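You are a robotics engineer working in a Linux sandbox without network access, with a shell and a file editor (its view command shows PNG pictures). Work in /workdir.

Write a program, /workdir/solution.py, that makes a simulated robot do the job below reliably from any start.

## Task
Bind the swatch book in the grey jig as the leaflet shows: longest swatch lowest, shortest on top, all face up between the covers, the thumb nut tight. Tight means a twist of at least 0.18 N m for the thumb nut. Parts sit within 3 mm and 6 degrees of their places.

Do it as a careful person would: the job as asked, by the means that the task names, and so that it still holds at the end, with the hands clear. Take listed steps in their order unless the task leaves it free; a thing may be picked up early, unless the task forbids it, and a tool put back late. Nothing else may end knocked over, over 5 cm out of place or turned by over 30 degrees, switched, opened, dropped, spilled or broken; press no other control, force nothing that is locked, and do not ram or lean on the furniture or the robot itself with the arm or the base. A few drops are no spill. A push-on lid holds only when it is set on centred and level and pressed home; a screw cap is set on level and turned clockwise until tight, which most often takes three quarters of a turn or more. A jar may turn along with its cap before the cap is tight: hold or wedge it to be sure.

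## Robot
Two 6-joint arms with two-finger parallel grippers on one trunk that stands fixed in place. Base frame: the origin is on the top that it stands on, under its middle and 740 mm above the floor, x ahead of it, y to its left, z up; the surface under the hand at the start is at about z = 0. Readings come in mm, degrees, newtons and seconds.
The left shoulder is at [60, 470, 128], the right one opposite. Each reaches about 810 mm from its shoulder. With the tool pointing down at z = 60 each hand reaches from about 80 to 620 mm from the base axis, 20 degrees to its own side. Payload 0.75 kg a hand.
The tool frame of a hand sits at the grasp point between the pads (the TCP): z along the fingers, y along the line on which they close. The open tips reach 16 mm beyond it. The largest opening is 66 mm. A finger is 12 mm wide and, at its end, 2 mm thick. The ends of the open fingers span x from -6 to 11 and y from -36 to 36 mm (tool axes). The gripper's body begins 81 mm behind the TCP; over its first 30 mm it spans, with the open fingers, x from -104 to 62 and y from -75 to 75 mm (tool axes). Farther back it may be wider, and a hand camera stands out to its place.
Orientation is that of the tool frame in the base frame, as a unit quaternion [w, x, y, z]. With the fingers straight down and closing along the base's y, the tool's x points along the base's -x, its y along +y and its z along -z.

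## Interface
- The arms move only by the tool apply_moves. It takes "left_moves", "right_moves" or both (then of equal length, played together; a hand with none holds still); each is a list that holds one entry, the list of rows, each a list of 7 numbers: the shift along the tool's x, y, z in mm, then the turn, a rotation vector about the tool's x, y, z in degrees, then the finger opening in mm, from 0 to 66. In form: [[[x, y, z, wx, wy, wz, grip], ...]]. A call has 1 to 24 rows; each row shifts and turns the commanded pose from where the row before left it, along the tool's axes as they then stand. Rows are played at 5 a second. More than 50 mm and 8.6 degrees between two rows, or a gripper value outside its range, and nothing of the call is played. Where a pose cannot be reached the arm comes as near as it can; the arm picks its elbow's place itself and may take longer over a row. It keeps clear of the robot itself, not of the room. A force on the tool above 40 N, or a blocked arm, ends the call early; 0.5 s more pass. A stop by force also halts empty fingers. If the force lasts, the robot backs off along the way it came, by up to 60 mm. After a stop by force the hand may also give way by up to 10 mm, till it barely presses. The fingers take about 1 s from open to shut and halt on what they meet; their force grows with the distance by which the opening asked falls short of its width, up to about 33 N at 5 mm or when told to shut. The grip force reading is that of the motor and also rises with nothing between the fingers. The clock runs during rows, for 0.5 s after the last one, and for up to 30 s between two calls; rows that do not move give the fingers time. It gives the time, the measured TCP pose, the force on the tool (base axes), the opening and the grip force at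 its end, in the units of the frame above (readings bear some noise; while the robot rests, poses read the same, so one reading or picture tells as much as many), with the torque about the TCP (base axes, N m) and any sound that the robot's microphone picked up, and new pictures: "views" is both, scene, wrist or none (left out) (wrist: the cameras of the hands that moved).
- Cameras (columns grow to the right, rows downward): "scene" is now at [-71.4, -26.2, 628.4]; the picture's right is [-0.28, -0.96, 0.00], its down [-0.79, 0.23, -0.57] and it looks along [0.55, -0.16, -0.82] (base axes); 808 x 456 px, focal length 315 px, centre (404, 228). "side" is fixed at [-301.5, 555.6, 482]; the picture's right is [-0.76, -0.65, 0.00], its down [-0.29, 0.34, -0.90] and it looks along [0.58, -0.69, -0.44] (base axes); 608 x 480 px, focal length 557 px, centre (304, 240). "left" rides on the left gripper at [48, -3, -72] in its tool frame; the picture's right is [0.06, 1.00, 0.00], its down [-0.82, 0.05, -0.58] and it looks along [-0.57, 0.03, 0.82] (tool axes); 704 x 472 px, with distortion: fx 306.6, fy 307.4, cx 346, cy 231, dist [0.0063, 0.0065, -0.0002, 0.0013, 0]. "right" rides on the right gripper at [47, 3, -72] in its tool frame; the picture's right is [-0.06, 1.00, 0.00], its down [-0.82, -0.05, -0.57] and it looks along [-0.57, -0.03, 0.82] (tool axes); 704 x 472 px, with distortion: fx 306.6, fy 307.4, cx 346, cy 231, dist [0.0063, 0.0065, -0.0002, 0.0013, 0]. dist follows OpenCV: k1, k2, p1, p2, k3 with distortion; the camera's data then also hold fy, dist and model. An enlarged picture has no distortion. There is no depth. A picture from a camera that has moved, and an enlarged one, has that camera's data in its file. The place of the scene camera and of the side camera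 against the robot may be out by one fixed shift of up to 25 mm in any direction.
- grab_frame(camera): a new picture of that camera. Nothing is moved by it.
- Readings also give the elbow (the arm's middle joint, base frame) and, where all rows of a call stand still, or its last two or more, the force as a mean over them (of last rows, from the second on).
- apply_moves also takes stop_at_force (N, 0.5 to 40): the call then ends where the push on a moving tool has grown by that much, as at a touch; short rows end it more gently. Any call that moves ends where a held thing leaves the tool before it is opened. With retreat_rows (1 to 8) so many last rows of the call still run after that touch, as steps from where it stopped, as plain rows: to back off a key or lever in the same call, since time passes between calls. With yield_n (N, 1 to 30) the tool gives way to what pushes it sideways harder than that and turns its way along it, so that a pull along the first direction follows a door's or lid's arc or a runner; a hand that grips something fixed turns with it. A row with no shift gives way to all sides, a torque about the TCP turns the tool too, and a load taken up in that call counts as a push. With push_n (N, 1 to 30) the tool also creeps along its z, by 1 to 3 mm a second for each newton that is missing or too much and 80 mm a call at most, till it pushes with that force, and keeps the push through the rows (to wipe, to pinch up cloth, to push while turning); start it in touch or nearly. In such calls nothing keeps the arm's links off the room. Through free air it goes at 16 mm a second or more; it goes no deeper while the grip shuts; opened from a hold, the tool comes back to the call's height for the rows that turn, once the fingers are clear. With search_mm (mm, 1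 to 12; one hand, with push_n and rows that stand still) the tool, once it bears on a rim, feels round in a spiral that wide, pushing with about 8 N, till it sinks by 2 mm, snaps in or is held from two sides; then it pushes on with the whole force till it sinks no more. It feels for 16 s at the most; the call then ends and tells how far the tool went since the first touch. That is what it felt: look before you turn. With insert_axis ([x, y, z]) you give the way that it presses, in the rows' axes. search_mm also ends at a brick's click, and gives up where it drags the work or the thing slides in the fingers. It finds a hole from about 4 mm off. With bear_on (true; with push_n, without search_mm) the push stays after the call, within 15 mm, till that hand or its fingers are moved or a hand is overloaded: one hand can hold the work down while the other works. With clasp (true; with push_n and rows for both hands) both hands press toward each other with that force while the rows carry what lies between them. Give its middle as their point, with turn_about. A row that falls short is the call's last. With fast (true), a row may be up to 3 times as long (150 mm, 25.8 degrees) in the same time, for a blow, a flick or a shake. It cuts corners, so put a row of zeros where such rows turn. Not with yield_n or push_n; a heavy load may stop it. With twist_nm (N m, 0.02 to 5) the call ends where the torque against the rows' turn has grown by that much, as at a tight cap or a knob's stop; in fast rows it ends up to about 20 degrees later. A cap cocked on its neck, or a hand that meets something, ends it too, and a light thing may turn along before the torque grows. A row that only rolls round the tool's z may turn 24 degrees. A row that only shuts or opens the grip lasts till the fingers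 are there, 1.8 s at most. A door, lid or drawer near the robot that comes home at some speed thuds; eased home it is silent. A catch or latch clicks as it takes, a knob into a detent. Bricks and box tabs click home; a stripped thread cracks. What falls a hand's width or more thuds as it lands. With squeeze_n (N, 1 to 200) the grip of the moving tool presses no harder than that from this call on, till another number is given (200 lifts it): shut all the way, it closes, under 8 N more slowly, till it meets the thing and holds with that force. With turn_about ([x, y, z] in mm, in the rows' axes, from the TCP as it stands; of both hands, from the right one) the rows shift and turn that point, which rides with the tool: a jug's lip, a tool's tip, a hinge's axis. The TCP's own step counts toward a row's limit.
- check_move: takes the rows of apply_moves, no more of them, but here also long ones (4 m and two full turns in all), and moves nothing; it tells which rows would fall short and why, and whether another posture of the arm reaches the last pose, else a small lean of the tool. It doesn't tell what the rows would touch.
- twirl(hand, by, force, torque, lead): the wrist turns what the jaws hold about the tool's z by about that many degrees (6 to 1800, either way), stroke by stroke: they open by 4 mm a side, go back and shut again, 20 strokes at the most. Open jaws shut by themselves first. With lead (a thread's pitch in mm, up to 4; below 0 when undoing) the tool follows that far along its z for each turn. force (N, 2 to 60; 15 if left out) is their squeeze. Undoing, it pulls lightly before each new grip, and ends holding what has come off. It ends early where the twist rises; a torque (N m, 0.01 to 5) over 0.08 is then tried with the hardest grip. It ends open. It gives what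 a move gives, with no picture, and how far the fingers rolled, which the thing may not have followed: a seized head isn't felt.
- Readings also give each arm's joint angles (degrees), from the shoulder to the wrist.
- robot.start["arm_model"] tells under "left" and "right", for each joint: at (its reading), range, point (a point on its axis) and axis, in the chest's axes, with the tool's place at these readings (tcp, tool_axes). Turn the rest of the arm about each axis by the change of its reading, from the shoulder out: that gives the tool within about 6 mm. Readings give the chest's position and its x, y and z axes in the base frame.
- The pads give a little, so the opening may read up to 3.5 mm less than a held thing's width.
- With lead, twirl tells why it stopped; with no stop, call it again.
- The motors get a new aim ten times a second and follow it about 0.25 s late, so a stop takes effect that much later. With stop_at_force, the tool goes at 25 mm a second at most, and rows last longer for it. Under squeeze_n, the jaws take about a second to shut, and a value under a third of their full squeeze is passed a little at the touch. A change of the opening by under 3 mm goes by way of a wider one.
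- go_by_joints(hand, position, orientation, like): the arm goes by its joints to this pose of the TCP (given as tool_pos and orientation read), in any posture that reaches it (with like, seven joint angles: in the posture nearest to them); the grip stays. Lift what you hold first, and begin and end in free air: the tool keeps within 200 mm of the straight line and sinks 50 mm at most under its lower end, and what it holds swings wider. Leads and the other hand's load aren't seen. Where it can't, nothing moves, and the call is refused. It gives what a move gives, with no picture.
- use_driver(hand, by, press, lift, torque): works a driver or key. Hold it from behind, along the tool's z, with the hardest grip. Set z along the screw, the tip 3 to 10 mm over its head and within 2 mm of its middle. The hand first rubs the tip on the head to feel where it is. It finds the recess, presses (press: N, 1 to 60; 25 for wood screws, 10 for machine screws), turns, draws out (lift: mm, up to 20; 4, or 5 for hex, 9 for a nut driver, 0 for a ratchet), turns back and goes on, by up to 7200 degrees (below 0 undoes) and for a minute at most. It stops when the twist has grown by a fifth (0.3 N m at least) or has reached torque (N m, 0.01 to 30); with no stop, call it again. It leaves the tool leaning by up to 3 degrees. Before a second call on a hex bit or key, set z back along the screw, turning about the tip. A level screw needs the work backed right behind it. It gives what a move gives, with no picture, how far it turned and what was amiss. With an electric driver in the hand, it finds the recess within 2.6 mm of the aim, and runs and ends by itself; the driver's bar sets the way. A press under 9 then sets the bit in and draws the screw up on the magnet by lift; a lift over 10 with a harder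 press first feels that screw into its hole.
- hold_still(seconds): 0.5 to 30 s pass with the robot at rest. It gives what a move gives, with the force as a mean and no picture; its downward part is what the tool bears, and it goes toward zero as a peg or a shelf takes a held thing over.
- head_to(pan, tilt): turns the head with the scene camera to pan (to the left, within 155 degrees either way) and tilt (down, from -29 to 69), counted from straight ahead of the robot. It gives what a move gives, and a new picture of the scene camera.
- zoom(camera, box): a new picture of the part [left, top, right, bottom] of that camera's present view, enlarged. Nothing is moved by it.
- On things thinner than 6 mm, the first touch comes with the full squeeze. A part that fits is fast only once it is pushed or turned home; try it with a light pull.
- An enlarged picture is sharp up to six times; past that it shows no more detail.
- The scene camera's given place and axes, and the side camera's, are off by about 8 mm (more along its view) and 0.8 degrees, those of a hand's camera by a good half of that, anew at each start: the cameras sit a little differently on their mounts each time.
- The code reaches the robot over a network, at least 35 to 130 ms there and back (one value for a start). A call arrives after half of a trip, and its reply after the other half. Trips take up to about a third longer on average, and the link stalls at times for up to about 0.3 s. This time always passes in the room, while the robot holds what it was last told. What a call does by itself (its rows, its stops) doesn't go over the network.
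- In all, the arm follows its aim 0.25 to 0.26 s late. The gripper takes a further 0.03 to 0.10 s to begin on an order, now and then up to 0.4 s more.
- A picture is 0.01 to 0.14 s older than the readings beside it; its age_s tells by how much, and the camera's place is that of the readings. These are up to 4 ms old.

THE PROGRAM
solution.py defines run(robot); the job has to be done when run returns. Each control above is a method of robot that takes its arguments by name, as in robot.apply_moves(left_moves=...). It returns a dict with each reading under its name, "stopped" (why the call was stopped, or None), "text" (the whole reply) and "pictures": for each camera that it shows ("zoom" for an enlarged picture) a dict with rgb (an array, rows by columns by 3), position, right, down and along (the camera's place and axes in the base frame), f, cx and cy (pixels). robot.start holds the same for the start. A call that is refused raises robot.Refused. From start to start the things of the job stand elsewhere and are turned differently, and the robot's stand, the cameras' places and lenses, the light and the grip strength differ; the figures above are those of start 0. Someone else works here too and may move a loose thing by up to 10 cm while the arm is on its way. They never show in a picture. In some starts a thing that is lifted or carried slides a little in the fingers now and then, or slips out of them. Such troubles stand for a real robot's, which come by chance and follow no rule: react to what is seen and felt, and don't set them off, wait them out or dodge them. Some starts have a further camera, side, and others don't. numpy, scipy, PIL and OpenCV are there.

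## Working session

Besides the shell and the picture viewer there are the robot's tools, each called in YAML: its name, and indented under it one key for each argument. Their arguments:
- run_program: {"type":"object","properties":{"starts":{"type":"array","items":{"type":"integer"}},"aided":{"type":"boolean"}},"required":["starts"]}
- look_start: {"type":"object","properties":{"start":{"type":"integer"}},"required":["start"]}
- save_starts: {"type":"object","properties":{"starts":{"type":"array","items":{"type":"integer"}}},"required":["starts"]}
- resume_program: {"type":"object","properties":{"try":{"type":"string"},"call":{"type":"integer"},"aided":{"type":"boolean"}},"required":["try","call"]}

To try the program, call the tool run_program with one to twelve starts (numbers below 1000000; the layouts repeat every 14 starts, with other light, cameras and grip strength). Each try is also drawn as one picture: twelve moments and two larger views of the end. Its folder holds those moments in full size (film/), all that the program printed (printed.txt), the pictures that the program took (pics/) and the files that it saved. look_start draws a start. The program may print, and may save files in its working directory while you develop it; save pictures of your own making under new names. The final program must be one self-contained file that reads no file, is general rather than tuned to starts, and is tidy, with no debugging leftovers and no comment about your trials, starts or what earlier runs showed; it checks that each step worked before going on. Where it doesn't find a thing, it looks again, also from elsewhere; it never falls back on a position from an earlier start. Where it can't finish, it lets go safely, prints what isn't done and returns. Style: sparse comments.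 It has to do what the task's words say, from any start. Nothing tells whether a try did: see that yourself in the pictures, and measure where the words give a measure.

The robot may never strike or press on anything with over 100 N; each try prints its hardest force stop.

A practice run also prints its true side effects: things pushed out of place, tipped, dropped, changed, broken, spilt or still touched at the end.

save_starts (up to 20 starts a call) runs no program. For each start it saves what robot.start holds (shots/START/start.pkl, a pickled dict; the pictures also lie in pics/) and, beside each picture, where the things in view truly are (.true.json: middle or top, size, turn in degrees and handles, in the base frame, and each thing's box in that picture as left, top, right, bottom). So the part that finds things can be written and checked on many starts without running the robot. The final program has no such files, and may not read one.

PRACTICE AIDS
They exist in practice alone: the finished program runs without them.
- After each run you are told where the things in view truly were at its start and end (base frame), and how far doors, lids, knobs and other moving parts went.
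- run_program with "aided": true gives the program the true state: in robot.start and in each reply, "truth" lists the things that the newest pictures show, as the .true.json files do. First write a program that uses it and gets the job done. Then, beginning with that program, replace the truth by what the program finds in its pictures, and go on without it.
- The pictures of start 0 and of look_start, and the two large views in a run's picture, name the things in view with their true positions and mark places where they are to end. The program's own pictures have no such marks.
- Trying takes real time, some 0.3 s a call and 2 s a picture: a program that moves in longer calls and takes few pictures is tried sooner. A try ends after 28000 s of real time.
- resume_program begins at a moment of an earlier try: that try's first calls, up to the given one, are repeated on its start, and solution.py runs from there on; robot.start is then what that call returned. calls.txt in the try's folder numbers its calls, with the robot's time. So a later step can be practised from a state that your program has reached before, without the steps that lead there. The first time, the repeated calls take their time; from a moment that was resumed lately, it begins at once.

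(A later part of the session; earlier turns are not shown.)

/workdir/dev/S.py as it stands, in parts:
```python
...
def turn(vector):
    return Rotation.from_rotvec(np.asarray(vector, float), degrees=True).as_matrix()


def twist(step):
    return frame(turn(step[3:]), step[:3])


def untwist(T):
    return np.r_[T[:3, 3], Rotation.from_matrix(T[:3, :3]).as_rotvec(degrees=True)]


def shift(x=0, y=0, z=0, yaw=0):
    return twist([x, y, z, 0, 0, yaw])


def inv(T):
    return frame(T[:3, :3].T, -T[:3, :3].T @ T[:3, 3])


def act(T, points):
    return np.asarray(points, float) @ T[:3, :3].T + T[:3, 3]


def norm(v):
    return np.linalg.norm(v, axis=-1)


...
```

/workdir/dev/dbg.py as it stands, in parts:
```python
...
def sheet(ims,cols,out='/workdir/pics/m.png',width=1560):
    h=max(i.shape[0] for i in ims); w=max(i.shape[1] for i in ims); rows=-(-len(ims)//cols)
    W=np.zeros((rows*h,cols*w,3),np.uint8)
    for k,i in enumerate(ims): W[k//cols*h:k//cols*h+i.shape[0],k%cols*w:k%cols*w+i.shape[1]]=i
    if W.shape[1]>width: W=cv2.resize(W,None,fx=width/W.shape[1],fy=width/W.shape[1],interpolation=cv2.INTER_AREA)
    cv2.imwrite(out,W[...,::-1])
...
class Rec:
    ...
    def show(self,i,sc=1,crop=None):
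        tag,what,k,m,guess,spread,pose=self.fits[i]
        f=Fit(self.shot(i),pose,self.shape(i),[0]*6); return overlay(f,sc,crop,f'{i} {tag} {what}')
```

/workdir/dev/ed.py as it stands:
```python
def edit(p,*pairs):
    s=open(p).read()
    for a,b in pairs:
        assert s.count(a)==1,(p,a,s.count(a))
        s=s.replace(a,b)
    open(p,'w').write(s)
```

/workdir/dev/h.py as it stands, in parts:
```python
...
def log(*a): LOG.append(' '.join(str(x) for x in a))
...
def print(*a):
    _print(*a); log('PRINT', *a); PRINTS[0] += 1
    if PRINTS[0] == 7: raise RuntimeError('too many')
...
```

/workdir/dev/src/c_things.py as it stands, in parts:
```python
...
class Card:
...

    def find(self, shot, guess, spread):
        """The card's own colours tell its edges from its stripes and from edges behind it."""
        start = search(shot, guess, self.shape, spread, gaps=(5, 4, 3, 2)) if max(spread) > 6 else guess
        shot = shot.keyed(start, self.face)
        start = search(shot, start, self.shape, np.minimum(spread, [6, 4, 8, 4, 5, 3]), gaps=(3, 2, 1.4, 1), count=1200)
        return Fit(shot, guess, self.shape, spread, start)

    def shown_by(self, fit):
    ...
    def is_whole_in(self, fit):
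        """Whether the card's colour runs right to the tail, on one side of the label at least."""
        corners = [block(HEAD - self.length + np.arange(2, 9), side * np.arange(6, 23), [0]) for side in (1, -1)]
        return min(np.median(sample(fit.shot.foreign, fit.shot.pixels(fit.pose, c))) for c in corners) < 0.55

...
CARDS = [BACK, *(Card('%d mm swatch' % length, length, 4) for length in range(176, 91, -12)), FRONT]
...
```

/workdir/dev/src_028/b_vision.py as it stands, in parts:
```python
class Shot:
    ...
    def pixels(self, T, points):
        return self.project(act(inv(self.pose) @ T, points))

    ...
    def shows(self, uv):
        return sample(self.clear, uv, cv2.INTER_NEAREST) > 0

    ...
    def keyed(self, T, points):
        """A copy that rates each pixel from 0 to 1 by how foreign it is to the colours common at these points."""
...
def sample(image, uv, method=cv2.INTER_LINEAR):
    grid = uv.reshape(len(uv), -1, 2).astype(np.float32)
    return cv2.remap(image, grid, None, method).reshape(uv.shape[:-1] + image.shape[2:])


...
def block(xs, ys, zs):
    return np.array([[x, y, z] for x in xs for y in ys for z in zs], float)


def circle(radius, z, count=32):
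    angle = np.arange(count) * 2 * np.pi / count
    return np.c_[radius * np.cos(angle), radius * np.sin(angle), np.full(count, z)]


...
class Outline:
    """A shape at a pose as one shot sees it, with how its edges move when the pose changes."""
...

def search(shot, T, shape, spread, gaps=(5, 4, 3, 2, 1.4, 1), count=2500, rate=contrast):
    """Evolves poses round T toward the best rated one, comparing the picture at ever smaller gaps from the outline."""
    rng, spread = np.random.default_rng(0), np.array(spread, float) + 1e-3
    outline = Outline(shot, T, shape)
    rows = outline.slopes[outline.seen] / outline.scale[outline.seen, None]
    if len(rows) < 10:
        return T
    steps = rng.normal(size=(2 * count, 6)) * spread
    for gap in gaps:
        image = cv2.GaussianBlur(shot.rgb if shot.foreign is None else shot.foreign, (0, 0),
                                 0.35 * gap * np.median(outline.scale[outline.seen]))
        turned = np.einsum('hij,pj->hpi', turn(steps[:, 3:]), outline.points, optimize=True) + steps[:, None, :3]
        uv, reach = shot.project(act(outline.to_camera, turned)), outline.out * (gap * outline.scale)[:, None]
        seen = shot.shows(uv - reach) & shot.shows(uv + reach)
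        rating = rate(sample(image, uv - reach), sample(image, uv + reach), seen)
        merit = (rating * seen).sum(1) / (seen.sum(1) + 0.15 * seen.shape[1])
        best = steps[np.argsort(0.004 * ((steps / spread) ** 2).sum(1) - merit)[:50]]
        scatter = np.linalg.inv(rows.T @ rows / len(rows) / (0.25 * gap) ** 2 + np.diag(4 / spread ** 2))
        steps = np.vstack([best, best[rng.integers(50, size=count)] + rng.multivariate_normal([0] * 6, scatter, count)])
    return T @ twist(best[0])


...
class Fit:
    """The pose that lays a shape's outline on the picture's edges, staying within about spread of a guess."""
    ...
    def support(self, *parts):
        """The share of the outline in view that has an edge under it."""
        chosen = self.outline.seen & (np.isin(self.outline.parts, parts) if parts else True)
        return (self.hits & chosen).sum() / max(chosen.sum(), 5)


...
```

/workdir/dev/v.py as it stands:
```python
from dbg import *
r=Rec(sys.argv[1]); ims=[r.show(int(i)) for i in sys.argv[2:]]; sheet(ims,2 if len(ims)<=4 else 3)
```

```bash
cd /workdir/runs; sed -n 1,75p 029_start5/log.txt | cut -c1-260
```

```text
  #0 prepare/calibrate <lambda> [ 299.4  330.3  261.4    0.4 -179.8    1.2] d [-0.4 -0.7 -2.2  0.  -0.1 -0.1] sup [0.95, 0.97]
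  #1 prepare/calibrate <lambda> [ 304.  -329.2  254.5   -0.5  179.8    0.4] d [-4.8  0.6  5.3  0.1 -0.2 -0.2] sup [0.97, 0.97]
survey [] call 4 t 9
  #8 see_jig/fit_jig jig_shape [377.7 -54.4  -1.8   0.2  -0.    0.1] d [-1.7  0.2 -1.8  0.2 -0.  -0.4] sup [0.19, 0.68]
  #9 see_jig/fit_jig jig_shape [374.8 -49.9  -0.    0.4   0.4  -1.1] d [-4.5  4.7 -0.   0.4  0.4 -1.6] sup [0.99, 1.0]
  #10 see_jig/fit_jig jig_shape [375.6 -49.    0.4   0.4  -0.2  -0.7] d [-0.3  1.8 -0.4  0.4 -0.2  0.4] sup [1.0, 0.86]
  #11 see_jig/fit_jig jig_shape [375.5 -49.    0.4   0.5  -0.2  -0.7] d [-0.3  1.8 -0.4  0.5 -0.2  0.4] sup [1.0, 0.86]
  #12 see_jig/fit_jig jig_shape [380.3 -54.5   1.9   0.2  -0.1  -0.3] d [ 0.9  0.   1.9  0.2 -0.1 -0.8] sup [0.28, 0.34]
  #13 see_jig/fit_jig jig_shape [382.1 -46.    2.8  -1.1  -2.5   2.4] d [ 2.8  8.5  2.8 -1.2 -2.5  1.9] sup [0.98, 0.9]
  #14 see_jig/fit_jig jig_shape [376.2 -44.6  -2.2  -0.1   0.1   2.6] d [-0.2 -0.9  0.1 -0.1  0.1  0.2] sup [1.0, 0.91]
  #15 see_jig/fit_jig jig_shape [376.2 -44.6  -2.2  -0.1   0.1   2.6] d [-0.3 -0.9  0.1 -0.1  0.1  0.2] sup [1.0, 0.91]
add ['back cover'] call 18 t 48
way_for ['back cover'] call 18 t 48
   way left (10, True)
  #18 add/look_for back cover [446.4 175.6  20.    0.5   1.5  92. ] d [ 0.4  1.7  1.5 -3.7  1.  -2.7] sup [0.98, 0.94, 0.0]
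seize ['left', 'back cover'] call 21 t 63
  #19 add/seize back cover [446.4 177.2  21.4  -0.5  -0.4  92.1] d [ 0.5  2.4 -0.1 -0.5  0.1  0.1] sup [1.0, 0.94, 0.0]
    sink add/seize True -0.1,0.6,6.9 -0.5,0.2,2.9 -0.2,-0.5,3.0 0.1,-0.8,2.6 -0.2,-0.7,-0.2 rot [-0.2 -0.4 -0. ] F [1.5, -1.7, 0.9] elbow 55
  #20 add/seize back cover [445.9 177.1  21.5  -0.   -0.1  92.1] d [-0.2  0.1  0.  -0.1 -0.1  0. ] sup [0.99, 0.89, 0.0]
    sink add/seize True -0.7,-0.1,9.8 0.3,-0.9,5.4 -0.3,-0.4,1.4 -0.6,1.2,-0.2 0.6,0.1,-1.7 rot [-0.1 -0.5 -0.2] F [2.1, -1.3, 1.5] elbow 56
hover ['left'] call 36 t 81
  #21 hover/see_held back cover [325.9 -50.3  79.7   0.    0.6  -0.8] d [-0.4 -0.5 -0.2 -0.2  0.4  0.2] sup [0.99, 0.89, 0.0]
  #22 update_jig/fit_jig jig_shape [375.1 -50.5   0.   -0.    0.   -0.7] d [-0.1 -0.9 -0.1 -0.   0.   0. ] sup [0.0, 0.91]
  #23 hover/see_held back cover [372.4 -50.2  98.3  -0.2  -0.1  -0.6] d [ 0.3  0.2 -0.3 -0.  -0.  -0. ] sup [1.0, 0.89, 0.0]
    sink put_in/hover True -0.2,0.2,14.3 1.6,-1.0,8.3 -0.9,0.9,-1.5 -0.3,1.0,-1.4 -0.1,1.3,-1.6 0.9,-1.2,-1.0 rot [-0.3  0.2 -0.1] F [0.3, 1.0, 0.2] elbow 39
    sink add/put_in True 0.9,-1.2,24.1 0.9,-0.4,15.7 0.7,-0.3,7.4 -1.3,1.1,4.3 -0.2,0.0,1.4 -0.2,0.4,0.4 rot [-0.1  0.4  0.2] F [1.2, -2.4, 0.5] elbow 44
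  #24 put_in/see_held back cover [371.5 -50.4  59.9  -0.1   0.3  -0.6] d [-0.5  0.   0.3  0.  -0.2  0. ] sup [0.99, 0.89, 0.0]
lower ['left'] call 52 t 100
    sink settle/lower True -2.1,0.1,32.9 -0.2,0.1,26.5 -0.6,0.0,18.0 0.8,1.1,9.7 -0.4,-0.0,5.8 0.3,0.0,2.5 0.4,0.3,1.4 0.6,0.1,0.2 rot [-0.5 -0.1  0.2] F [1.9, -5.3, 8.9] elbow 49
  #25 lower/see_held back cover [373.5 -50.5  26.4  -0.4   0.8  -0.6] d [-0.3 -0.  -0.9  0.   0.9 -0.1] sup [0.97, 0.89, 0.0]
    mv lower/nudge miss [-1.9 -0.1 -0. ] F [-6.9, 12.8, 0.8] w 53.3 part [ 2.1 -0.1 26.3  0.2  0.9  0. ]
inspect ['left', 'back cover'] call 62 t 111
  #26 see_jig/fit_jig jig_shape [375.  -50.1   0.1   0.    0.   -0.7] d [-0.2  0.5  0.1  0.1  0.   0. ] sup [0.99, 0.96]
  #27 settle/inspect back cover [376.  -51.   26.3  -0.1  -0.2  -0.4] d [ 1.  -0.9  1.2 -0.1 -0.2  0.3] sup [0.98, 0.89]
  #28 inspect/see_post tip_shape [378.6 -51.2  75.1   0.   -0.   -0.7] d [ 3.5 -1.1  0.   0.  -0.   0. ] sup [0.83]
   IN JIG [ 1.  -0.9 26.2 -0.1 -0.2  0.3] want z 25.0 post [0. 0.]
add ['176 mm swatch'] call 66 t 115
way_for ['176 mm swatch'] call 66 t 115
   way right (0, True)
  #29 add/look_for 176 mm swatch [ 306.6 -274.9   18.5    0.1   -0.1   11.9] d [-1.6 -0.6  0.7  0.1 -0.1  1.9] sup [0.99, 1.0, 1.0, 1.0]
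seize ['right', '176 mm swatch'] call 69 t 124
  #30 add/seize 176 mm swatch [ 303.9 -278.5   19.5   -0.4    0.1   12.5] d [-3.3 -2.8  1.2 -0.4  0.1  0.6] sup [0.97, 1.0, 0.0, 1.0]
    sink add/seize True 1.0,0.5,7.5 -0.9,-0.1,2.6 -0.6,-0.1,0.7 rot [-0.2  0.4 -0. ] F [-0.7, 0.3, 2.0] elbow 133
  #31 add/seize 176 mm swatch [ 303.7 -277.8   19.4    0.1    0.3   12.7] d [-0.1  0.5 -0.2  0.1  0.3  0.1] sup [0.96, 1.0, 0.0, 1.0]
    sink add/seize True -0.7,-0.7,10.8 1.1,-0.5,7.1 0.5,0.7,2.9 -0.2,-0.2,0.6 rot [ 0.1 -0.3 -0.1] F [0.3, 0.7, 2.6] elbow 134
hover ['right'] call 80 t 139
  #32 hover/see_held 176 mm swatch [331.3 -45.7  78.6   0.1  -0.3   2.5] d [ 0.3 -0.2  0.8 -0.1  0.  -0.2] sup [0.93, 1.0, 0.0, 1.0]
  #33 update_jig/fit_jig jig_shape [376.4 -44.3  -2.2  -0.   -0.    2.6] d [ 0.1  0.1 -0.1 -0.  -0.  -0. ] sup [0.98, 0.93]
  #34 hover/see_post tip_shape [379.6 -45.4  72.8  -0.   -0.    2.6] d [ 3.1 -1.3  0.  -0.  -0.   0. ] sup [0.82]
  #35 hover/see_held 176 mm swatch [376.2 -43.6  93.3  -0.1   0.2   2.3] d [ 0.2 -0.  -0.2 -0.1  0.3 -0.1] sup [0.87, 1.0, 0.0, 1.0]
    sink put_in/hover True -0.2,0.6,12.5 1.0,0.9,7.7 0.5,0.2,3.3 0.1,-0.3,0.9 rot [-0.4  0.1  0. ] F [1.5, 1.6, 1.5] elbow 69
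    sink add/put_in True 0.1,-0.3,11.9 -0.0,0.3,7.3 0.4,0.4,5.7 0.7,0.5,2.8 0.8,0.5,2.6 0.8,0.4,0.6 rot [-0.  0.  0.] F [1.5, 2.1, 7.0] elbow 71
  #36 put_in/see_held 176 mm swatch [376.5 -43.7  77.3   0.   -9.    2.7] d [-0.9 -0.1  7.  -0.2 -9.  -0. ] sup [0.97, 1.0, 0.0, 1.0]
hover ['right'] call 95 t 156
  #37 hover/see_held 176 mm swatch [330.9 -45.6  78.8   0.1  -1.1   2.8] d [-0.2  0.   0.7 -0.  -0.9 -0. ] sup [1.0, 1.0, 0.0, 1.0]
  #38 update_jig/fit_jig jig_shape [376.5 -45.3  -3.2   0.    0.    2.5] d [ 0.  -1.  -1.1  0.1  0.  -0.1] sup [1.0, 0.93]
  #39 hover/see_post tip_shape [374.3 -46.5  71.8   0.    0.    2.5] d [-2.3 -1.  -0.  -0.  -0.   0. ] sup [0.95]
  #40 hover/see_held 176 mm swatch [374.1 -46.1  93.5  -0.1   0.3   2.7] d [ 0.   0.  -0.1  0.1  0.2  0.1] sup [0.97, 1.0, 0.0, 1.0]
    sink put_in/hover True -0.2,0.4,13.7 1.1,0.4,8.6 0.6,-0.1,4.6 0.2,-0.7,0.3 0.3,-0.3,-1.5 rot [-0.2  0.4 -0.1] F [1.7, 3.0, 0.8] elbow 63
    sink add/put_in True 0.3,-0.3,9.5 0.4,-0.4,7.1 0.7,0.3,6.0 0.6,0.3,4.2 0.8,0.3,2.0 0.6,0.3,-0.1 rot [ 0.5  0.2 -0.1] F [3.1, 3.5, 7.3] elbow 65
  #41 put_in/see_held 176 mm swatch [374.3 -46.2  75.2   0.7  -8.3   2.2] d [-0.7 -0.1  6.6 -0.2 -8.5 -0.2] sup [1.0, 1.0, 0.0, 1.0]
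hover ['right'] call 110 t 171
  #42 hover/see_held 176 mm swatch [332.2 -46.7  78.1   0.4  -0.9   2.2] d [-0.1  0.   0.5  0.  -0.7  0. ] sup [1.0, 1.0, 0.0, 1.0]
  #43 update_jig/fit_jig jig_shape [376.2 -46.2  -4.5   0.1   0.2   2.3] d [-0.4 -0.9 -1.2  0.1  0.1 -0.2] sup [1.0, 0.95]
  #44 hover/see_post tip_shape [377.  -47.4  70.5   0.1   0.2   2.3] d [ 1.7 -0.5  0.  -0.   0.  -0. ] sup [0.88]
  #45 hover/see_held 176 mm swatch [375.5 -46.5  91.7  -0.1   0.1   2.4] d [ 0.1  0.  -0.2  0.   0.1  0. ] sup [0.98, 1.0, 0.0, 1.0]
    sink put_in/hover True -1.5,0.9,13.2 0.7,0.4,7.9 0.4,-0.0,2.8 0.9,0.6,1.8 0.5,0.1,0.2 rot [-0.4  0.  -0. ] F [0.6, 0.7, 1.2] elbow 54
    sink add/put_in True 0.6,0.1,11.2 -0.5,-0.8,5.3 -0.9,-0.0,3.0 -0.5,-0.5,-1.0 rot [-0.5  0.4 -0. ] F [-2.8, -3.0, 0.6] elbow 56
  #46 put_in/see_held 176 mm swatch [376.3 -47.6  66.6  -0.3   0.3   2.4] d [-0.1 -0.   0.2 -0.1 -0.1 -0. ] sup [1.0, 1.0, 0.0, 1.0]
lower ['right'] call 122 t 182
    sink settle/lower True 0.3,-1.3,37.0 1.1,-1.2,29.9 0.7,-1.0,21.4 0.9,-1.1,12.8 0.9,-1.3,6.2 0.8,-1.2,3.1 0.6,-1.3,1.2 0.5,-1.2,1.1 0.4,-1.1,1.0 rot [ 0.9  1.1 -0.2] F [-2.2, -4.6, 7.8] elbow 60
  #47 lower/see_held 176 mm swatch [376.5 -47.5  30.7   1.2   1.2   2.1] d [ 0.1 -0.  -0.   0.1  0.  -0. ] sup [0.95, 0.83, 0.0, 0.86]
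inspect ['right', '176 mm swatch'] call 132 t 192
  #48 see_jig/fit_jig jig_shape [376.3 -44.6  -2.1   0.    0.    2.6] d [ 0.1  1.7  2.4 -0.1 -0.1  0.3] sup [0.98, 1.0]
  #49 settle/inspect 176 mm swatch [376.9 -44.5  27.7  -0.1  -0.3   1. ] d [ 0.7  0.1  0.6 -0.1 -0.3 -1.6] sup [0.98, 0.89, 0.0, 0.93]
```

```bash
cd /workdir/dev; python3 v.py 029_start5 23 35 36 46 47 49; cat e13.py | head -80
```

```text
def experiment(robot):
    b = Binder(robot); b.prepare()
    log('HEAD', untwist(b.jig))
    for hand in b.hands:
        if hand.pitch is None: continue
        b.call_on(hand)
        card = CARDS[1]
        def at(x, y, z): return hand.jig @ shift(x, y, z + 4) @ card.grasp(hand.pitch)
        def tip():
            fit = hand.fit_jig(hand.shot(), [4, 4, 4, 1, 1, 1])
            rel = inv(hand.jig) @ fit.pose
            return np.r_[act(rel, [0, 0, POST_TOP]) - [0, 0, POST_TOP], untwist(rel)[3:]]
        hand.travel(at(-46, 0, 91))
        for name, way in (('behind', (-90, 0, 95)), ('ahead', (0, 0, 95)), ('own', (-46, 70 * hand.side, 100)), ('behind', (-90, 0, 95)), ('below', (-46, 0, 62))):
            hand.goto(at(*way), within=8)
            hand.goto(at(-46, 0, 75))
            a = tip()
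            hand.goto(at(-46, 0, 93), at(0, 0, 93), within=4)
            m = tip()
            hand.sink(at(0, 0, 79), act(inv(card.grasp(hand.pitch)), [0, 0, -4]), within=0.6)
            c = tip()
            log('CAL', hand.name, hand.pitch, 'yaw %.1f' % yaw_of(hand.jig), '%-7s' % name, a, 'mid', (m - a)[:3], 'end', c - a)
        hand.goto(at(0, 0, 110), within=8)
        for x in (-110, -60, -10, 25):
            try:
                hand.goto(at(x, 0, 110), within=4)
                log('CAL', hand.name, 'x', x, tip())
            except Trouble: pass
```

View /workdir/pics/m.png

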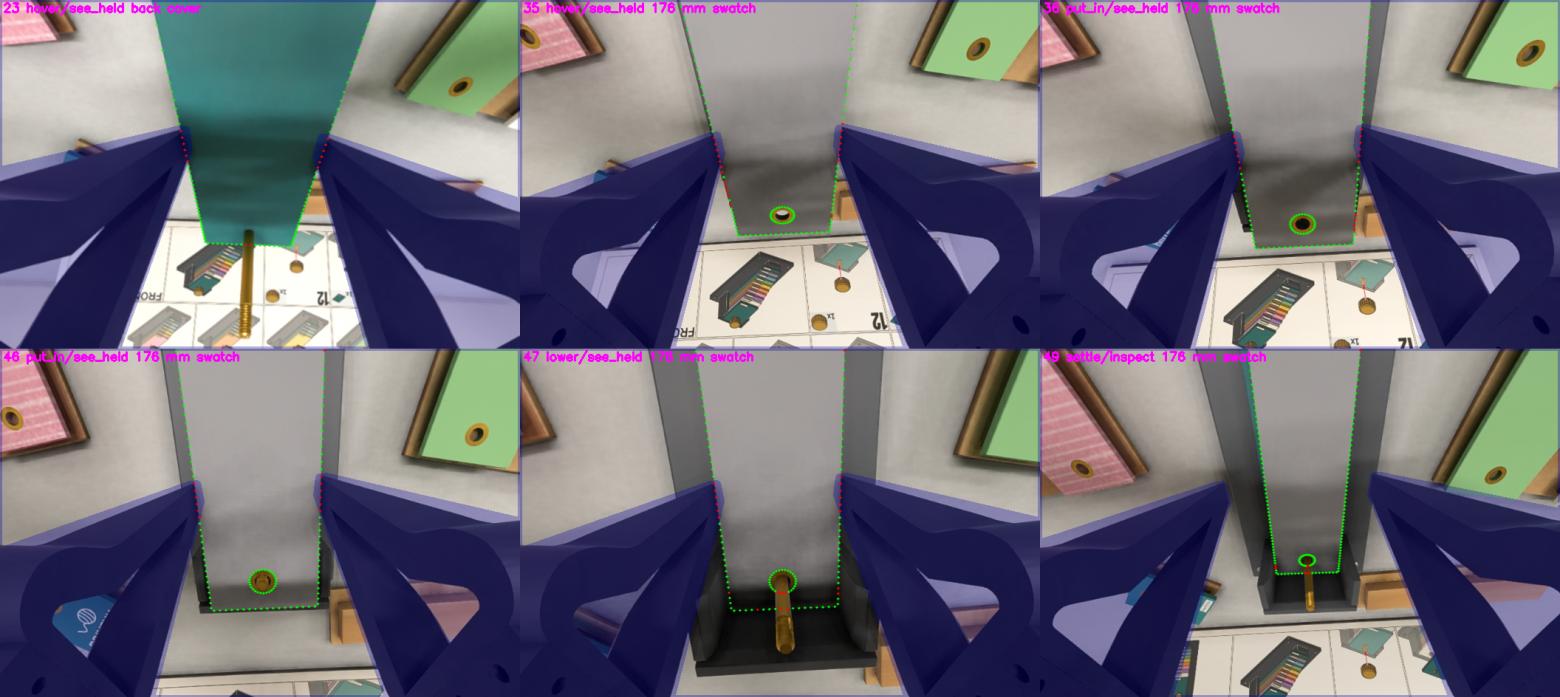

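```bash
cd /workdir/dev; cat > t31.py <<'E'
import re,glob,sys,collections
import numpy as np
rows=collections.defaultdict(list)
for f in sorted(sum([glob.glob('/workdir/runs/%s*/log.txt'%r) for r in sys.argv[1:]],[])):
    run=f.split('/')[-2]
    for l in open(f):
        m=re.match(r'  #(\d+) (\S+) (.*?) \[(.*?)\] d \[(.*?)\] sup \[(.*)\]',l)
        if not m or not ('swatch' in m[3] or 'cover' in m[3]): continue
        sup=[float(x) for x in m[6].split(',')]
        rows[m[2].split('/')[-1] if 'see_held' not in m[2] else m[2]].append((run,int(m[1]),m[3],sup,m[4],m[5]))
for k,v in rows.items():
    e=[r for r in v if r[2]!='back cover']
    if not e: continue
    S=np.array([[r[3][0],r[3][1],r[3][-1]] for r in e])
    print('==',k,len(e),'pct 2,5,10,50 sides',np.percentile(S[:,0],[2,5,10,50]).round(2),'head',np.percentile(S[:,1],[2,5,10,50]).round(2),'ring',np.percentile(S[:,2],[2,5,10,50]).round(2))
    if k in('look_for','seize','inspect'):
        for r in e:
            if r[3][-1]<0.8 or r[3][0]<0.8: print('   ',r[0],r[1],r[2],r[3],' '.join(r[5].split()))
E
python3 t31.py 028 029; grep -h -A1 "inspect back cover" ../runs/02[89]*/log.txt >/dev/null; grep -h "want z 25.0" ../runs/02[89]*/log.txt
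```

```text
== fetch 48 pct 2,5,10,50 sides [0.   0.74 0.98 1.  ] head [0.16 0.62 0.87 1.  ] ring [0.   0.36 1.   1.  ]
== seize 297 pct 2,5,10,50 sides [0.72 0.77 0.95 1.  ] head [0.33 0.6  0.87 1.  ] ring [0.86 0.92 1.   1.  ]
    029_start10 118 176 mm swatch [0.75, 0.89, 0.0, 1.0] 0.5 -0.6 -0.4 -0.1 0.1 -0.1
    029_start10 143 176 mm swatch [0.78, 0.33, 0.0, 1.0] -2.5 -6.4 -6.1 -1.3 -0.7 -0.5
    029_start10 167 176 mm swatch [0.74, 0.22, 0.0, 1.0] -4.8 -8.1 -6.1 -1. 1. -0.1
    029_start10 168 176 mm swatch [0.65, 0.33, 0.0, 1.0] -1.4 -1. -0.8 0.5 -1.9 -0.4
    029_start11 62 176 mm swatch [0.77, 0.78, 0.0, 1.0] 0.4 5.4 -0.3 0.3 -0.2 0.
    029_start12 81 176 mm swatch [0.74, 0.44, 0.0, 1.0] -0.7 -1.9 -2.8 0.8 1.1 -0.1
    029_start12 82 176 mm swatch [0.77, 0.72, 0.0, 1.0] -0.2 -0.9 -0.2 0.6 -0.9 -0.4
    029_start12 107 176 mm swatch [0.72, 0.83, 0.0, 1.0] 0.1 -1.4 -0.2 0.4 -0.4 -0.
    029_start12 135 176 mm swatch [0.25, 0.61, 0.0, 0.61] 1.1 2. -7.3 -1. 0.6 -1.9
    029_start12 136 176 mm swatch [0.6, 0.28, 0.0, 1.0] 8.5 1.5 -16.9 -6.5 1.4 -3.7
    029_start12 137 176 mm swatch [0.55, 0.22, 0.0, 0.86] 0.3 1.7 -0.9 -0.1 -0.5 1.8
    029_start13 55 176 mm swatch [0.73, 1.0, 0.0, 0.89] 1.7 -2.7 -5.8 0.8 -0.7 0.2
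    029_start13 56 176 mm swatch [0.72, 0.67, 0.0, 1.0] -0. -0.4 -1.9 -0.3 -0.9 -0.1
    029_start8 62 176 mm swatch [0.79, 0.72, 0.0, 1.0] 1.6 5.1 -0.2 1. -3.4 0.5
    029_start8 83 176 mm swatch [0.73, 1.0, 0.0, 0.18] 3.6 4.8 -3.3 -0.8 0.5 -0.5
    029_start8 84 176 mm swatch [0.73, 1.0, 0.0, 0.18] 4.2 4.8 -3.7 -1.2 1.4 -0.7
    029_start8 86 176 mm swatch [0.67, 0.28, 0.0, 1.0] -4.5 5.3 -6.2 2.1 1.6 -1.
    029_start8 87 176 mm swatch [0.55, 0.28, 0.0, 0.82] -1.5 0.2 -0.7 0.2 -0.8 1.1
== set_aside/see_held 28 pct 2,5,10,50 sides [0.71 0.76 0.79 0.95] head [0.2  0.24 0.48 1.  ] ring [0.73 0.88 0.98 1.  ]
== line_up/see_held 63 pct 2,5,10,50 sides [0.77 0.89 0.92 1.  ] head [0.64 0.94 0.95 1.  ] ring [0.84 1.   1.   1.  ]
== lower/see_held 173 pct 2,5,10,50 sides [0.92 0.95 0.96 1.  ] head [0.75 0.83 0.89 0.94] ring [0.66 0.77 0.82 0.89]
== inspect 110 pct 2,5,10,50 sides [0.93 0.94 0.96 1.  ] head [0.89 0.89 0.89 0.94] ring [0.89 0.89 0.89 0.93]
== hover/see_held 511 pct 2,5,10,50 sides [0.79 0.86 0.91 0.98] head [0.61 0.78 0.94 1.  ] ring [1. 1. 1. 1.]
== thread/see_held 59 pct 2,5,10,50 sides [0.89 0.89 0.93 1.  ] head [0.56 0.56 0.71 1.  ] ring [0.93 0.93 1.   1.  ]
== look_for 112 pct 2,5,10,50 sides [0.45 0.63 0.74 1.  ] head [0.23 0.42 0.61 1.  ] ring [0.12 0.32 0.43 1.  ]
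    029_start10 61 176 mm swatch [0.75, 0.39, 1.0] 1.3 3.4 2.4 -2.3 4.2 0.7
    029_start10 88 176 mm swatch [0.78, 0.22, 1.0] 3.5 7.4 2.5 -2.3 3.7 2.
    029_start10 116 176 mm swatch [0.89, 1.0, 0.06, 0.36] -0.2 3.4 9.9 0.2 -1.2 1.2
    029_start10 142 176 mm swatch [0.75, 0.94, 1.0] 5.2 8.5 3. -0.2 2.3 2.7
    029_start10 166 176 mm swatch [0.79, 0.28, 1.0] 3.7 5.1 2. -1.8 3. 0.9
    029_start11 120 140 mm swatch [0.62, 1.0, 1.0, 0.32] 5.3 -9. -12.9 -1.8 6.6 -5.1
    029_start11 132 128 mm swatch [0.44, 0.74, 0.0, 0.07] -24.3 -36.3 6.5 -0.3 -0.3 -3.9
    029_start11 133 128 mm swatch [1.0, 0.05, 0.63, 0.0] 2.3 -0.2 -50.2 -8.2 0.2 -4.4
    029_start12 79 176 mm swatch [0.47, 0.61, 0.0, 0.68] -5.9 -3.5 15.5 -0. 5. 1.6
    029_start12 105 176 mm swatch [0.59, 0.63, 0.0, 1.0] 0.9 -3.7 4.2 -2.3 2.5 -0.1
    029_start12 131 176 mm swatch [0.77, 0.72, 0.0, 0.36] -10.3 -4.4 27.2 0.2 -3.2 0.4
    029_start12 132 176 mm swatch [0.78, 0.67, 0.0, 0.32] -10.8 -4.4 27.8 -0.2 -3.3 0.4
    029_start12 134 176 mm swatch [0.7, 0.78, 0.0, 0.43] -16.3 -0. 4.2 2.2 4.2 -2.8
    029_start13 54 176 mm swatch [0.73, 0.61, 0.75, 0.86] -6.5 3. 2.8 -0.9 2.7 -0.9
    029_start2 52 164 mm swatch [0.84, 1.0, 0.55, 0.46] 10.8 -16.5 -7.6 -4. 3. 7.2
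    029_start2 181 164 mm swatch [0.85, 1.0, 0.7, 0.43] 29.4 11.3 -3.2 -0.1 2.4 1.2
    029_start6 134 140 mm swatch [0.63, 1.0, 0.55, 0.32] 4.8 4. -9.8 1.7 5.7 3.1
    029_start8 61 176 mm swatch [0.66, 1.0, 0.85, 0.93] -1.8 -3.5 -0. -0.7 4.3 -0.1
    029_start8 82 176 mm swatch [0.85, 1.0, 0.0, 0.29] -10.6 -0.6 8.8 0.3 1.2 -0.4
    029_start8 85 176 mm swatch [0.68, 1.0, 0.9, 1.0] 6. -14.2 -13.3 -1. 3. -5.1
    029_start8 112 176 mm swatch [0.21, 0.17, 0.44, 0.0] 1.3 -1.2 -19.4 -0.1 -2.1 -3.3
    029_start8 113 176 mm swatch [0.25, 0.61, 0.39, 0.61] -0.8 -8.5 4.8 1.8 -15. -6.5
    029_start8 114 176 mm swatch [0.81, 1.0, 0.95, 0.32] 15.3 1. -10.5 -0.2 4.1 -0.7
    029_start9 48 164 mm swatch [0.74, 1.0, 0.7, 0.36] 4.6 1.6 -10.2 0.4 4.2 -0.6
== put_in/see_held 210 pct 2,5,10,50 sides [0.75 0.91 0.93 0.98] head [0.26 0.58 0.83 1.  ] ring [0.76 0.89 0.93 1.  ]
== see_book 27 pct 2,5,10,50 sides [0.95 0.98 0.99 1.  ] head [0.92 1.   1.   1.  ] ring [0. 0. 0. 0.]
   IN JIG [ 1.   0.2 25.7  0.  -0.3 -0.2] want z 25.0 post [0. 0.]
   IN JIG [ 1.  -0.9 25.7  0.  -0.5  0.1] want z 25.0 post [0. 0.]
   IN JIG [ 0.9 -0.7 26.   0.1 -0.   0.4] want z 25.0 post [ 2.4 -0.7]
   IN JIG [ 1.  -0.3 25.8  0.  -0.4  0.1] want z 25.0 post [ 2.9 -0.8]
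   IN JIG [-15.4  -0.5  25.4   2.3   0.2   0.3] want z 25.0 post [0. 0.]
   IN JIG [ 0.9  0.9 25.4 -0.1  0.1 -0. ] want z 25.0 post [1.2 0.8]
   IN JIG [-0.5 -0.8 26.   0.1 -0.4  0.4] want z 25.0 post [0. 0.]
   IN JIG [ 0.7 -0.9 25.8  0.1 -0.5  0.5] want z 25.0 post [0. 0.]
   IN JIG [ 1.2  1.1 26.1 -0.  -0.  -0.2] want z 25.0 post [1.8 0.9]
   IN JIG [ 1.3 -0.1 25.4 -0.1 -0.4 -0.6] want z 25.0 post [0. 0.]
   IN JIG [ 0.8 -0.9 25.9  0.1 -0.5 -0. ] want z 25.0 post [ 1.8 -1. ]
   IN JIG [ 0.5  0.4 24.7  0.1  0.4 -0.8] want z 25.0 post [-0.8  0.3]
   IN JIG [ 1.6  0.9 25.2 -0.   0.1 -0. ] want z 25.0 post [1.6 0.9]
   IN JIG [ 1.  -0.9 26.2 -0.1 -0.2  0.3] want z 25.0 post [0. 0.]
   IN JIG [ 0.4 -0.6 25.3  0.1 -0.2  1.8] want z 25.0 post [0. 0.]
   IN JIG [ 1.5 -0.8 25.4 -0.1 -0.3  0.3] want z 25.0 post [0. 0.]
   IN JIG [ 1.6  0.1 25.7  0.1  0.1  0.5] want z 25.0 post [0. 0.]
   IN JIG [-0.6 -0.6 25.9 -0.  -0.4  1.3] want z 25.0 post [ 0.1 -0.8]
   IN JIG [ 0.5 -0.7 26.1  0.  -0.5  0.4] want z 25.0 post [0. 0.]
```

```bash
cd /workdir/dev; cat > t32.py <<'E'
from dbg import *
L=[('029_start10',116),('029_start11',120),('029_start11',132),('029_start12',79),('029_start12',131),('029_start2',52),('029_start6',134),('029_start8',112),('029_start9',48)]
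R={}
ims=[]
for r,i in L:
    R.setdefault(r,None); R[r]=R[r] or Rec(r); ims.append(R[r].show(i))
sheet(ims,3)
E
python3 t32.py
```

```text
(no output)
```

View /workdir/pics/m.png

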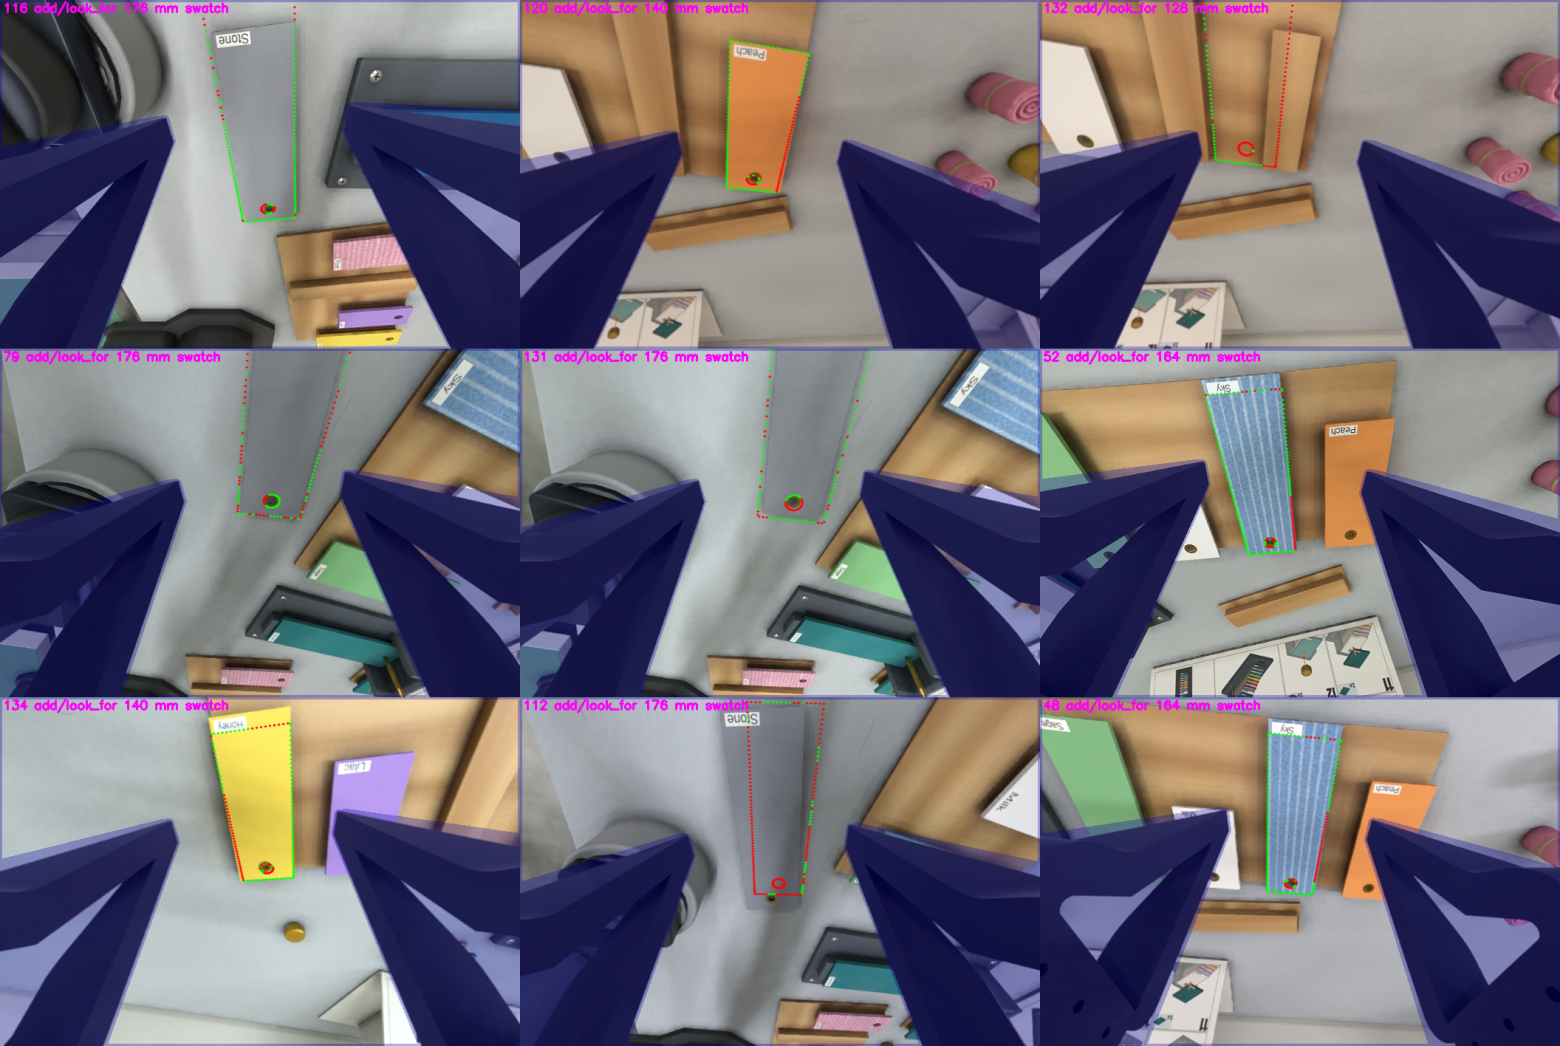

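```bash
cd /workdir/dev; cp -r src src_029; python3 - <<'E'
from ed import edit
edit('src/b_vision.py',
('''def search(shot, T, shape, spread, gaps=(5, 4, 3, 2, 1.4, 1), count=2500, rate=contrast):
    """Evolves poses round T toward the best rated one, comparing the picture at ever smaller gaps from the outline."""
    rng, spread = np.random.default_rng(0), np.array(spread, float) + 1e-3
    outline = Outline(shot, T, shape)
    rows = outline.slopes[outline.seen] / outline.scale[outline.seen, None]
''','''def search(shot, T, shape, spread, gaps=(5, 4, 3, 2, 1.4, 1), count=2500, rate=contrast, pinned=False):
    """Evolves poses round T toward the best rated one, comparing the picture at ever smaller gaps from the outline.
    If pinned, the height varies along the line of sight, so that the origin keeps its place in the picture."""
    rng, spread = np.random.default_rng(0), np.array(spread, float) + 1e-3
    outline, eye, basis = Outline(shot, T, shape), act(inv(T), shot.pose[:3, 3]), np.eye(6)
    basis[2, :2] = pinned * eye[:2] / eye[2]
    rows = outline.slopes[outline.seen] @ basis.T / outline.scale[outline.seen, None]
'''),
('''        turned = np.einsum('hij,pj->hpi', turn(steps[:, 3:]), outline.points, optimize=True) + steps[:, None, :3]
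''','''        turned = np.einsum('hij,pj->hpi', turn(steps[:, 3:]), outline.points, optimize=True) + (steps @ basis)[:, None, :3]
'''),
('''    return T @ twist(best[0])
''','''    return T @ twist(best[0] @ basis)
'''))
edit('src/c_things.py',
('''    def find(self, shot, guess, spread):
        """The card's own colours tell its edges from its stripes and from edges behind it."""
        start = search(shot, guess, self.shape, spread, gaps=(5, 4, 3, 2)) if max(spread) > 6 else guess
        shot = shot.keyed(start, self.face)
        start = search(shot, start, self.shape, np.minimum(spread, [6, 4, 8, 4, 5, 3]), gaps=(3, 2, 1.4, 1), count=1200)
        return Fit(shot, guess, self.shape, spread, start)
''','''    def onto_eyelet(self, shot, guess, reach):
        """Slides a guess over its plane to where an even ring stands out from even surroundings."""
        spots = block(*[np.arange(-reach, reach + 1)] * 2, [0])
        ring, rim = (shot.pixels(guess, spots[:, None] + circle(radius, 0, 16)) for radius in (5, 9))
        seen, ring, rim = shot.shows(rim).all(1), sample(shot.rgb, ring), sample(shot.rgb, rim)
        merit = seen * norm(ring.mean(1) - rim.mean(1)) / (norm(ring.std(1)) + norm(rim.std(1)) + 20)
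        return guess @ shift(*spots[merit.argmax()])

    def find(self, shot, guess, spread):
        """The card's own colours tell its edges from its stripes and from edges behind it."""
        start, near, pinned = guess, np.minimum(spread, [6, 4, 8, 4, 5, 3]), self.eyelet and spread[0] > 3
        if pinned:
            start, near[:2] = self.onto_eyelet(shot, guess, 12 + 1.5 * spread[0]), 0.7
        if max(spread) > 6:
            start = search(shot, start, self.shape, [*near[:2], *spread[2:]] if pinned else spread, (5, 4, 3, 2), pinned=pinned)
        shot = shot.keyed(start, self.face)
        start = search(shot, start, self.shape, near, (3, 2, 1.4, 1), 1200, pinned=pinned)
        return Fit(shot, guess, self.shape, spread, start)
'''))
E
python3 build.py; cat > t33.py <<'E'
from dbg import *
from multiprocessing import Pool
P={p.name:p for p in CARDS}
def work(run):
    r=Rec(run); out=[]; last=None
    for i,(tag,what,k,m,guess,spread,pose) in enumerate(r.fits):
        if what in P and P[what].eyelet and tag.endswith(sys.argv[1]) and k!=last and spread[0]>3:
            last=k; t=time.time()
            f=P[what].find(r.shot(i),guess,spread)
            out.append((run,i,what,[round(f.support(p),2) for p in range(4)],untwist(inv(guess)@f.pose),untwist(inv(pose)@f.pose),P[what].is_whole_in(f),time.time()-t))
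    return out
runs=[os.path.basename(d) for d in sorted(glob.glob('/workdir/runs/029*'))]
res=sum(Pool(2).map(work,runs),[])
print(len(res),np.mean([r[-1] for r in res]))
for r in res:
    if r[3][0]<0.9 or r[3][3]<0.9 or np.abs(r[5]).max()>2 or not r[6]: print(r[0],r[1],r[2],*r[3],r[4].round(1),'vs old',r[5].round(1),r[6])
E
OMP_NUM_THREADS=1 python3 t33.py look_for
```

```text
112 1.3584909588098526
029_start10 61 176 mm swatch 0.77 0.39 0.0 1.0 [ 1.3  3.4  2.3 -2.3  4.2  0.7] vs old [ 0.1  0.  -0.1 -0.   0.1  0. ] True
029_start10 88 176 mm swatch 0.78 0.22 0.0 1.0 [ 3.5  7.4  2.6 -2.3  3.7  2. ] vs old [-0. -0.  0. -0.  0.  0.] True
029_start10 116 176 mm swatch 0.86 1.0 0.0 0.36 [-1.   3.4 10.5  0.4 -1.3  1.3] vs old [-0.8 -0.   0.6  0.1 -0.1  0. ] True
029_start10 142 176 mm swatch 0.76 0.94 0.0 1.0 [ 5.2  8.5  3.  -0.2  2.4  2.8] vs old [0.  0.  0.  0.  0.1 0. ] True
029_start10 166 176 mm swatch 0.75 0.22 0.0 1.0 [ 3.6  5.1  2.1 -1.8  3.2  1. ] vs old [-0.1 -0.   0.1 -0.1  0.3  0.1] True
029_start11 61 176 mm swatch 0.81 0.78 1.0 1.0 [ 3.3 -0.3  0.4 -0.5  0.   0.3] vs old [ 0. -0. -0.  0. -0. -0.] True
029_start11 120 140 mm swatch 0.62 1.0 1.0 0.32 [  5.3  -9.  -12.9  -1.8   6.6  -5.1] vs old [ 0. -0. -0.  0. -0. -0.] True
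029_start11 132 128 mm swatch 0.01 0.11 0.0 0.75 [26.9 18.2  5.6  0.7  2.1 -1.2] vs old [47.4 57.9 -0.8  1.   2.4  2.7] True
029_start11 133 128 mm swatch 0.08 0.16 0.11 0.71 [ 50.2  22.1 -21.   14.5  -0.2   9.9] vs old [46.1 21.5 32.5 22.6 -0.5 14.3] True
029_start12 79 176 mm swatch 0.42 0.56 0.0 0.68 [-5.6 -3.6 15.  -0.4  5.   1.4] vs old [ 0.4 -0.1 -0.4 -0.3  0.  -0.2] True
029_start12 80 176 mm swatch 0.4 0.5 0.0 1.0 [ 2.4 -1.2  1.5 -4.8  0.7 -1.5] vs old [ 0.4  0.3 -0.5 -1.5  1.3 -2.5] True
029_start12 105 176 mm swatch 0.59 0.63 0.0 1.0 [ 0.7 -3.7  4.5 -2.   2.5 -0. ] vs old [-0.3 -0.   0.4  0.3  0.   0. ] True
029_start12 131 176 mm swatch 0.78 0.72 0.0 0.36 [-10.4  -4.4  27.2   0.1  -3.3   0.4] vs old [-0.  0.  0. -0. -0. -0.] True
029_start12 132 176 mm swatch 0.78 0.67 0.0 0.32 [-10.8  -4.4  27.8  -0.1  -3.3   0.5] vs old [-0.  -0.   0.   0.1  0.   0. ] True
029_start12 133 176 mm swatch 0.94 1.0 0.0 1.0 [ 1.2 -3.1  2.9 -0.5 -0.7  3.5] vs old [ 0.  0. -0.  0.  0.  0.] False
029_start12 134 176 mm swatch 0.7 0.78 0.0 0.43 [-16.4  -0.1   4.3   2.2   4.   -2.9] vs old [-0.1 -0.   0.1 -0.1 -0.2 -0.1] True
029_start13 54 176 mm swatch 0.71 0.61 0.75 0.89 [-6.5  3.   2.8 -0.9  2.7 -0.9] vs old [-0.  0. -0. -0.  0.  0.] True
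029_start13 98 140 mm swatch 0.65 1.0 0.45 0.21 [ 10.9  -9.3 -10.1  -2.5   5.5   2.6] vs old [ 9.2 -2.1 -9.  -1.   4.8 -1.1] True
029_start2 52 164 mm swatch 1.0 0.95 1.0 1.0 [  1.5 -15.8   0.7  -1.   -0.7   8.2] vs old [-9.6  1.3  7.9  2.7 -4.   0.9] True
029_start2 181 164 mm swatch 1.0 1.0 0.95 1.0 [20.7 11.4  3.4 -0.1 -1.3  1.3] vs old [-8.9  0.2  6.3 -0.  -3.7  0.1] True
029_start4 97 140 mm swatch 0.66 1.0 0.55 0.43 [ 13.4 -12.8  -8.1  -2.5   4.3  -3.5] vs old [ 9.2 -1.6 -9.4 -1.   5.1 -0.8] True
029_start6 36 176 mm swatch 0.97 0.44 1.0 1.0 [-2.6  1.2  0.5  0.9 -0.1  2.6] vs old [-2.9  0.   2.9  1.9 -1.3  0.1] True
029_start6 134 140 mm swatch 0.63 1.0 0.55 0.32 [ 4.8  4.  -9.8  1.7  5.8  3.1] vs old [-0.  0. -0. -0.  0.  0.] True
029_start7 74 140 mm swatch 0.64 1.0 0.55 0.32 [ 11.4  -2.1 -10.1  -0.4   5.5  -1.4] vs old [ 9.  -1.4 -8.9 -1.   5.3 -0.8] True
029_start8 61 176 mm swatch 0.57 1.0 0.0 0.71 [-9.9 -2.5  7.8 -0.4  2.9 -0.2] vs old [-8.7  0.8  7.2  0.4 -1.4 -0. ] True
029_start8 82 176 mm swatch 0.86 1.0 0.0 0.29 [-10.6  -0.6   8.8   0.3   1.1  -0.4] vs old [-0.1 -0.   0.  -0.  -0.1  0. ] True
029_start8 85 176 mm swatch 0.75 1.0 0.75 0.32 [ -0.7 -11.8  -6.5  -0.4   1.5  -4.4] vs old [-7.2  1.7  6.5  0.6 -1.4  0.6] True
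029_start8 112 176 mm swatch 0.73 0.33 0.0 1.0 [ 4.2 -8.9  1.  -1.9  1.7 -0.2] vs old [ 4.1 -7.5 20.3 -1.9  3.7  3.2] True
029_start8 113 176 mm swatch 0.73 0.33 0.0 1.0 [ 4.3 -8.9  0.9 -2.9  2.5 -0.1] vs old [ 3.9 -0.1 -5.1 -4.9 17.3  6.8] True
029_start8 114 176 mm swatch 0.97 1.0 0.3 1.0 [ 7.6  2.1 -2.7  0.8  1.3 -0.3] vs old [-8.3  0.9  7.2  1.1 -2.9  0.5] False
029_start8 118 176 mm swatch 0.5 0.72 0.0 0.57 [ 19.6 -30.7  14.   -1.5   2.   -2.5] vs old [ 18.6 -36.6   8.1   4.1   3.2  -3. ] True
029_start9 48 164 mm swatch 1.0 1.0 1.0 1.0 [-4.4  2.5 -1.2  1.1  0.1 -0.1] vs old [-9.7  0.9  8.3  0.7 -4.1  0.5] True
029_start9 72 140 mm swatch 0.66 1.0 0.45 0.39 [ 14.7  -3.6 -11.2  -0.8   5.2   1.8] vs old [ 9.2 -2.  -8.8 -1.2  4.8 -1.1] True
```

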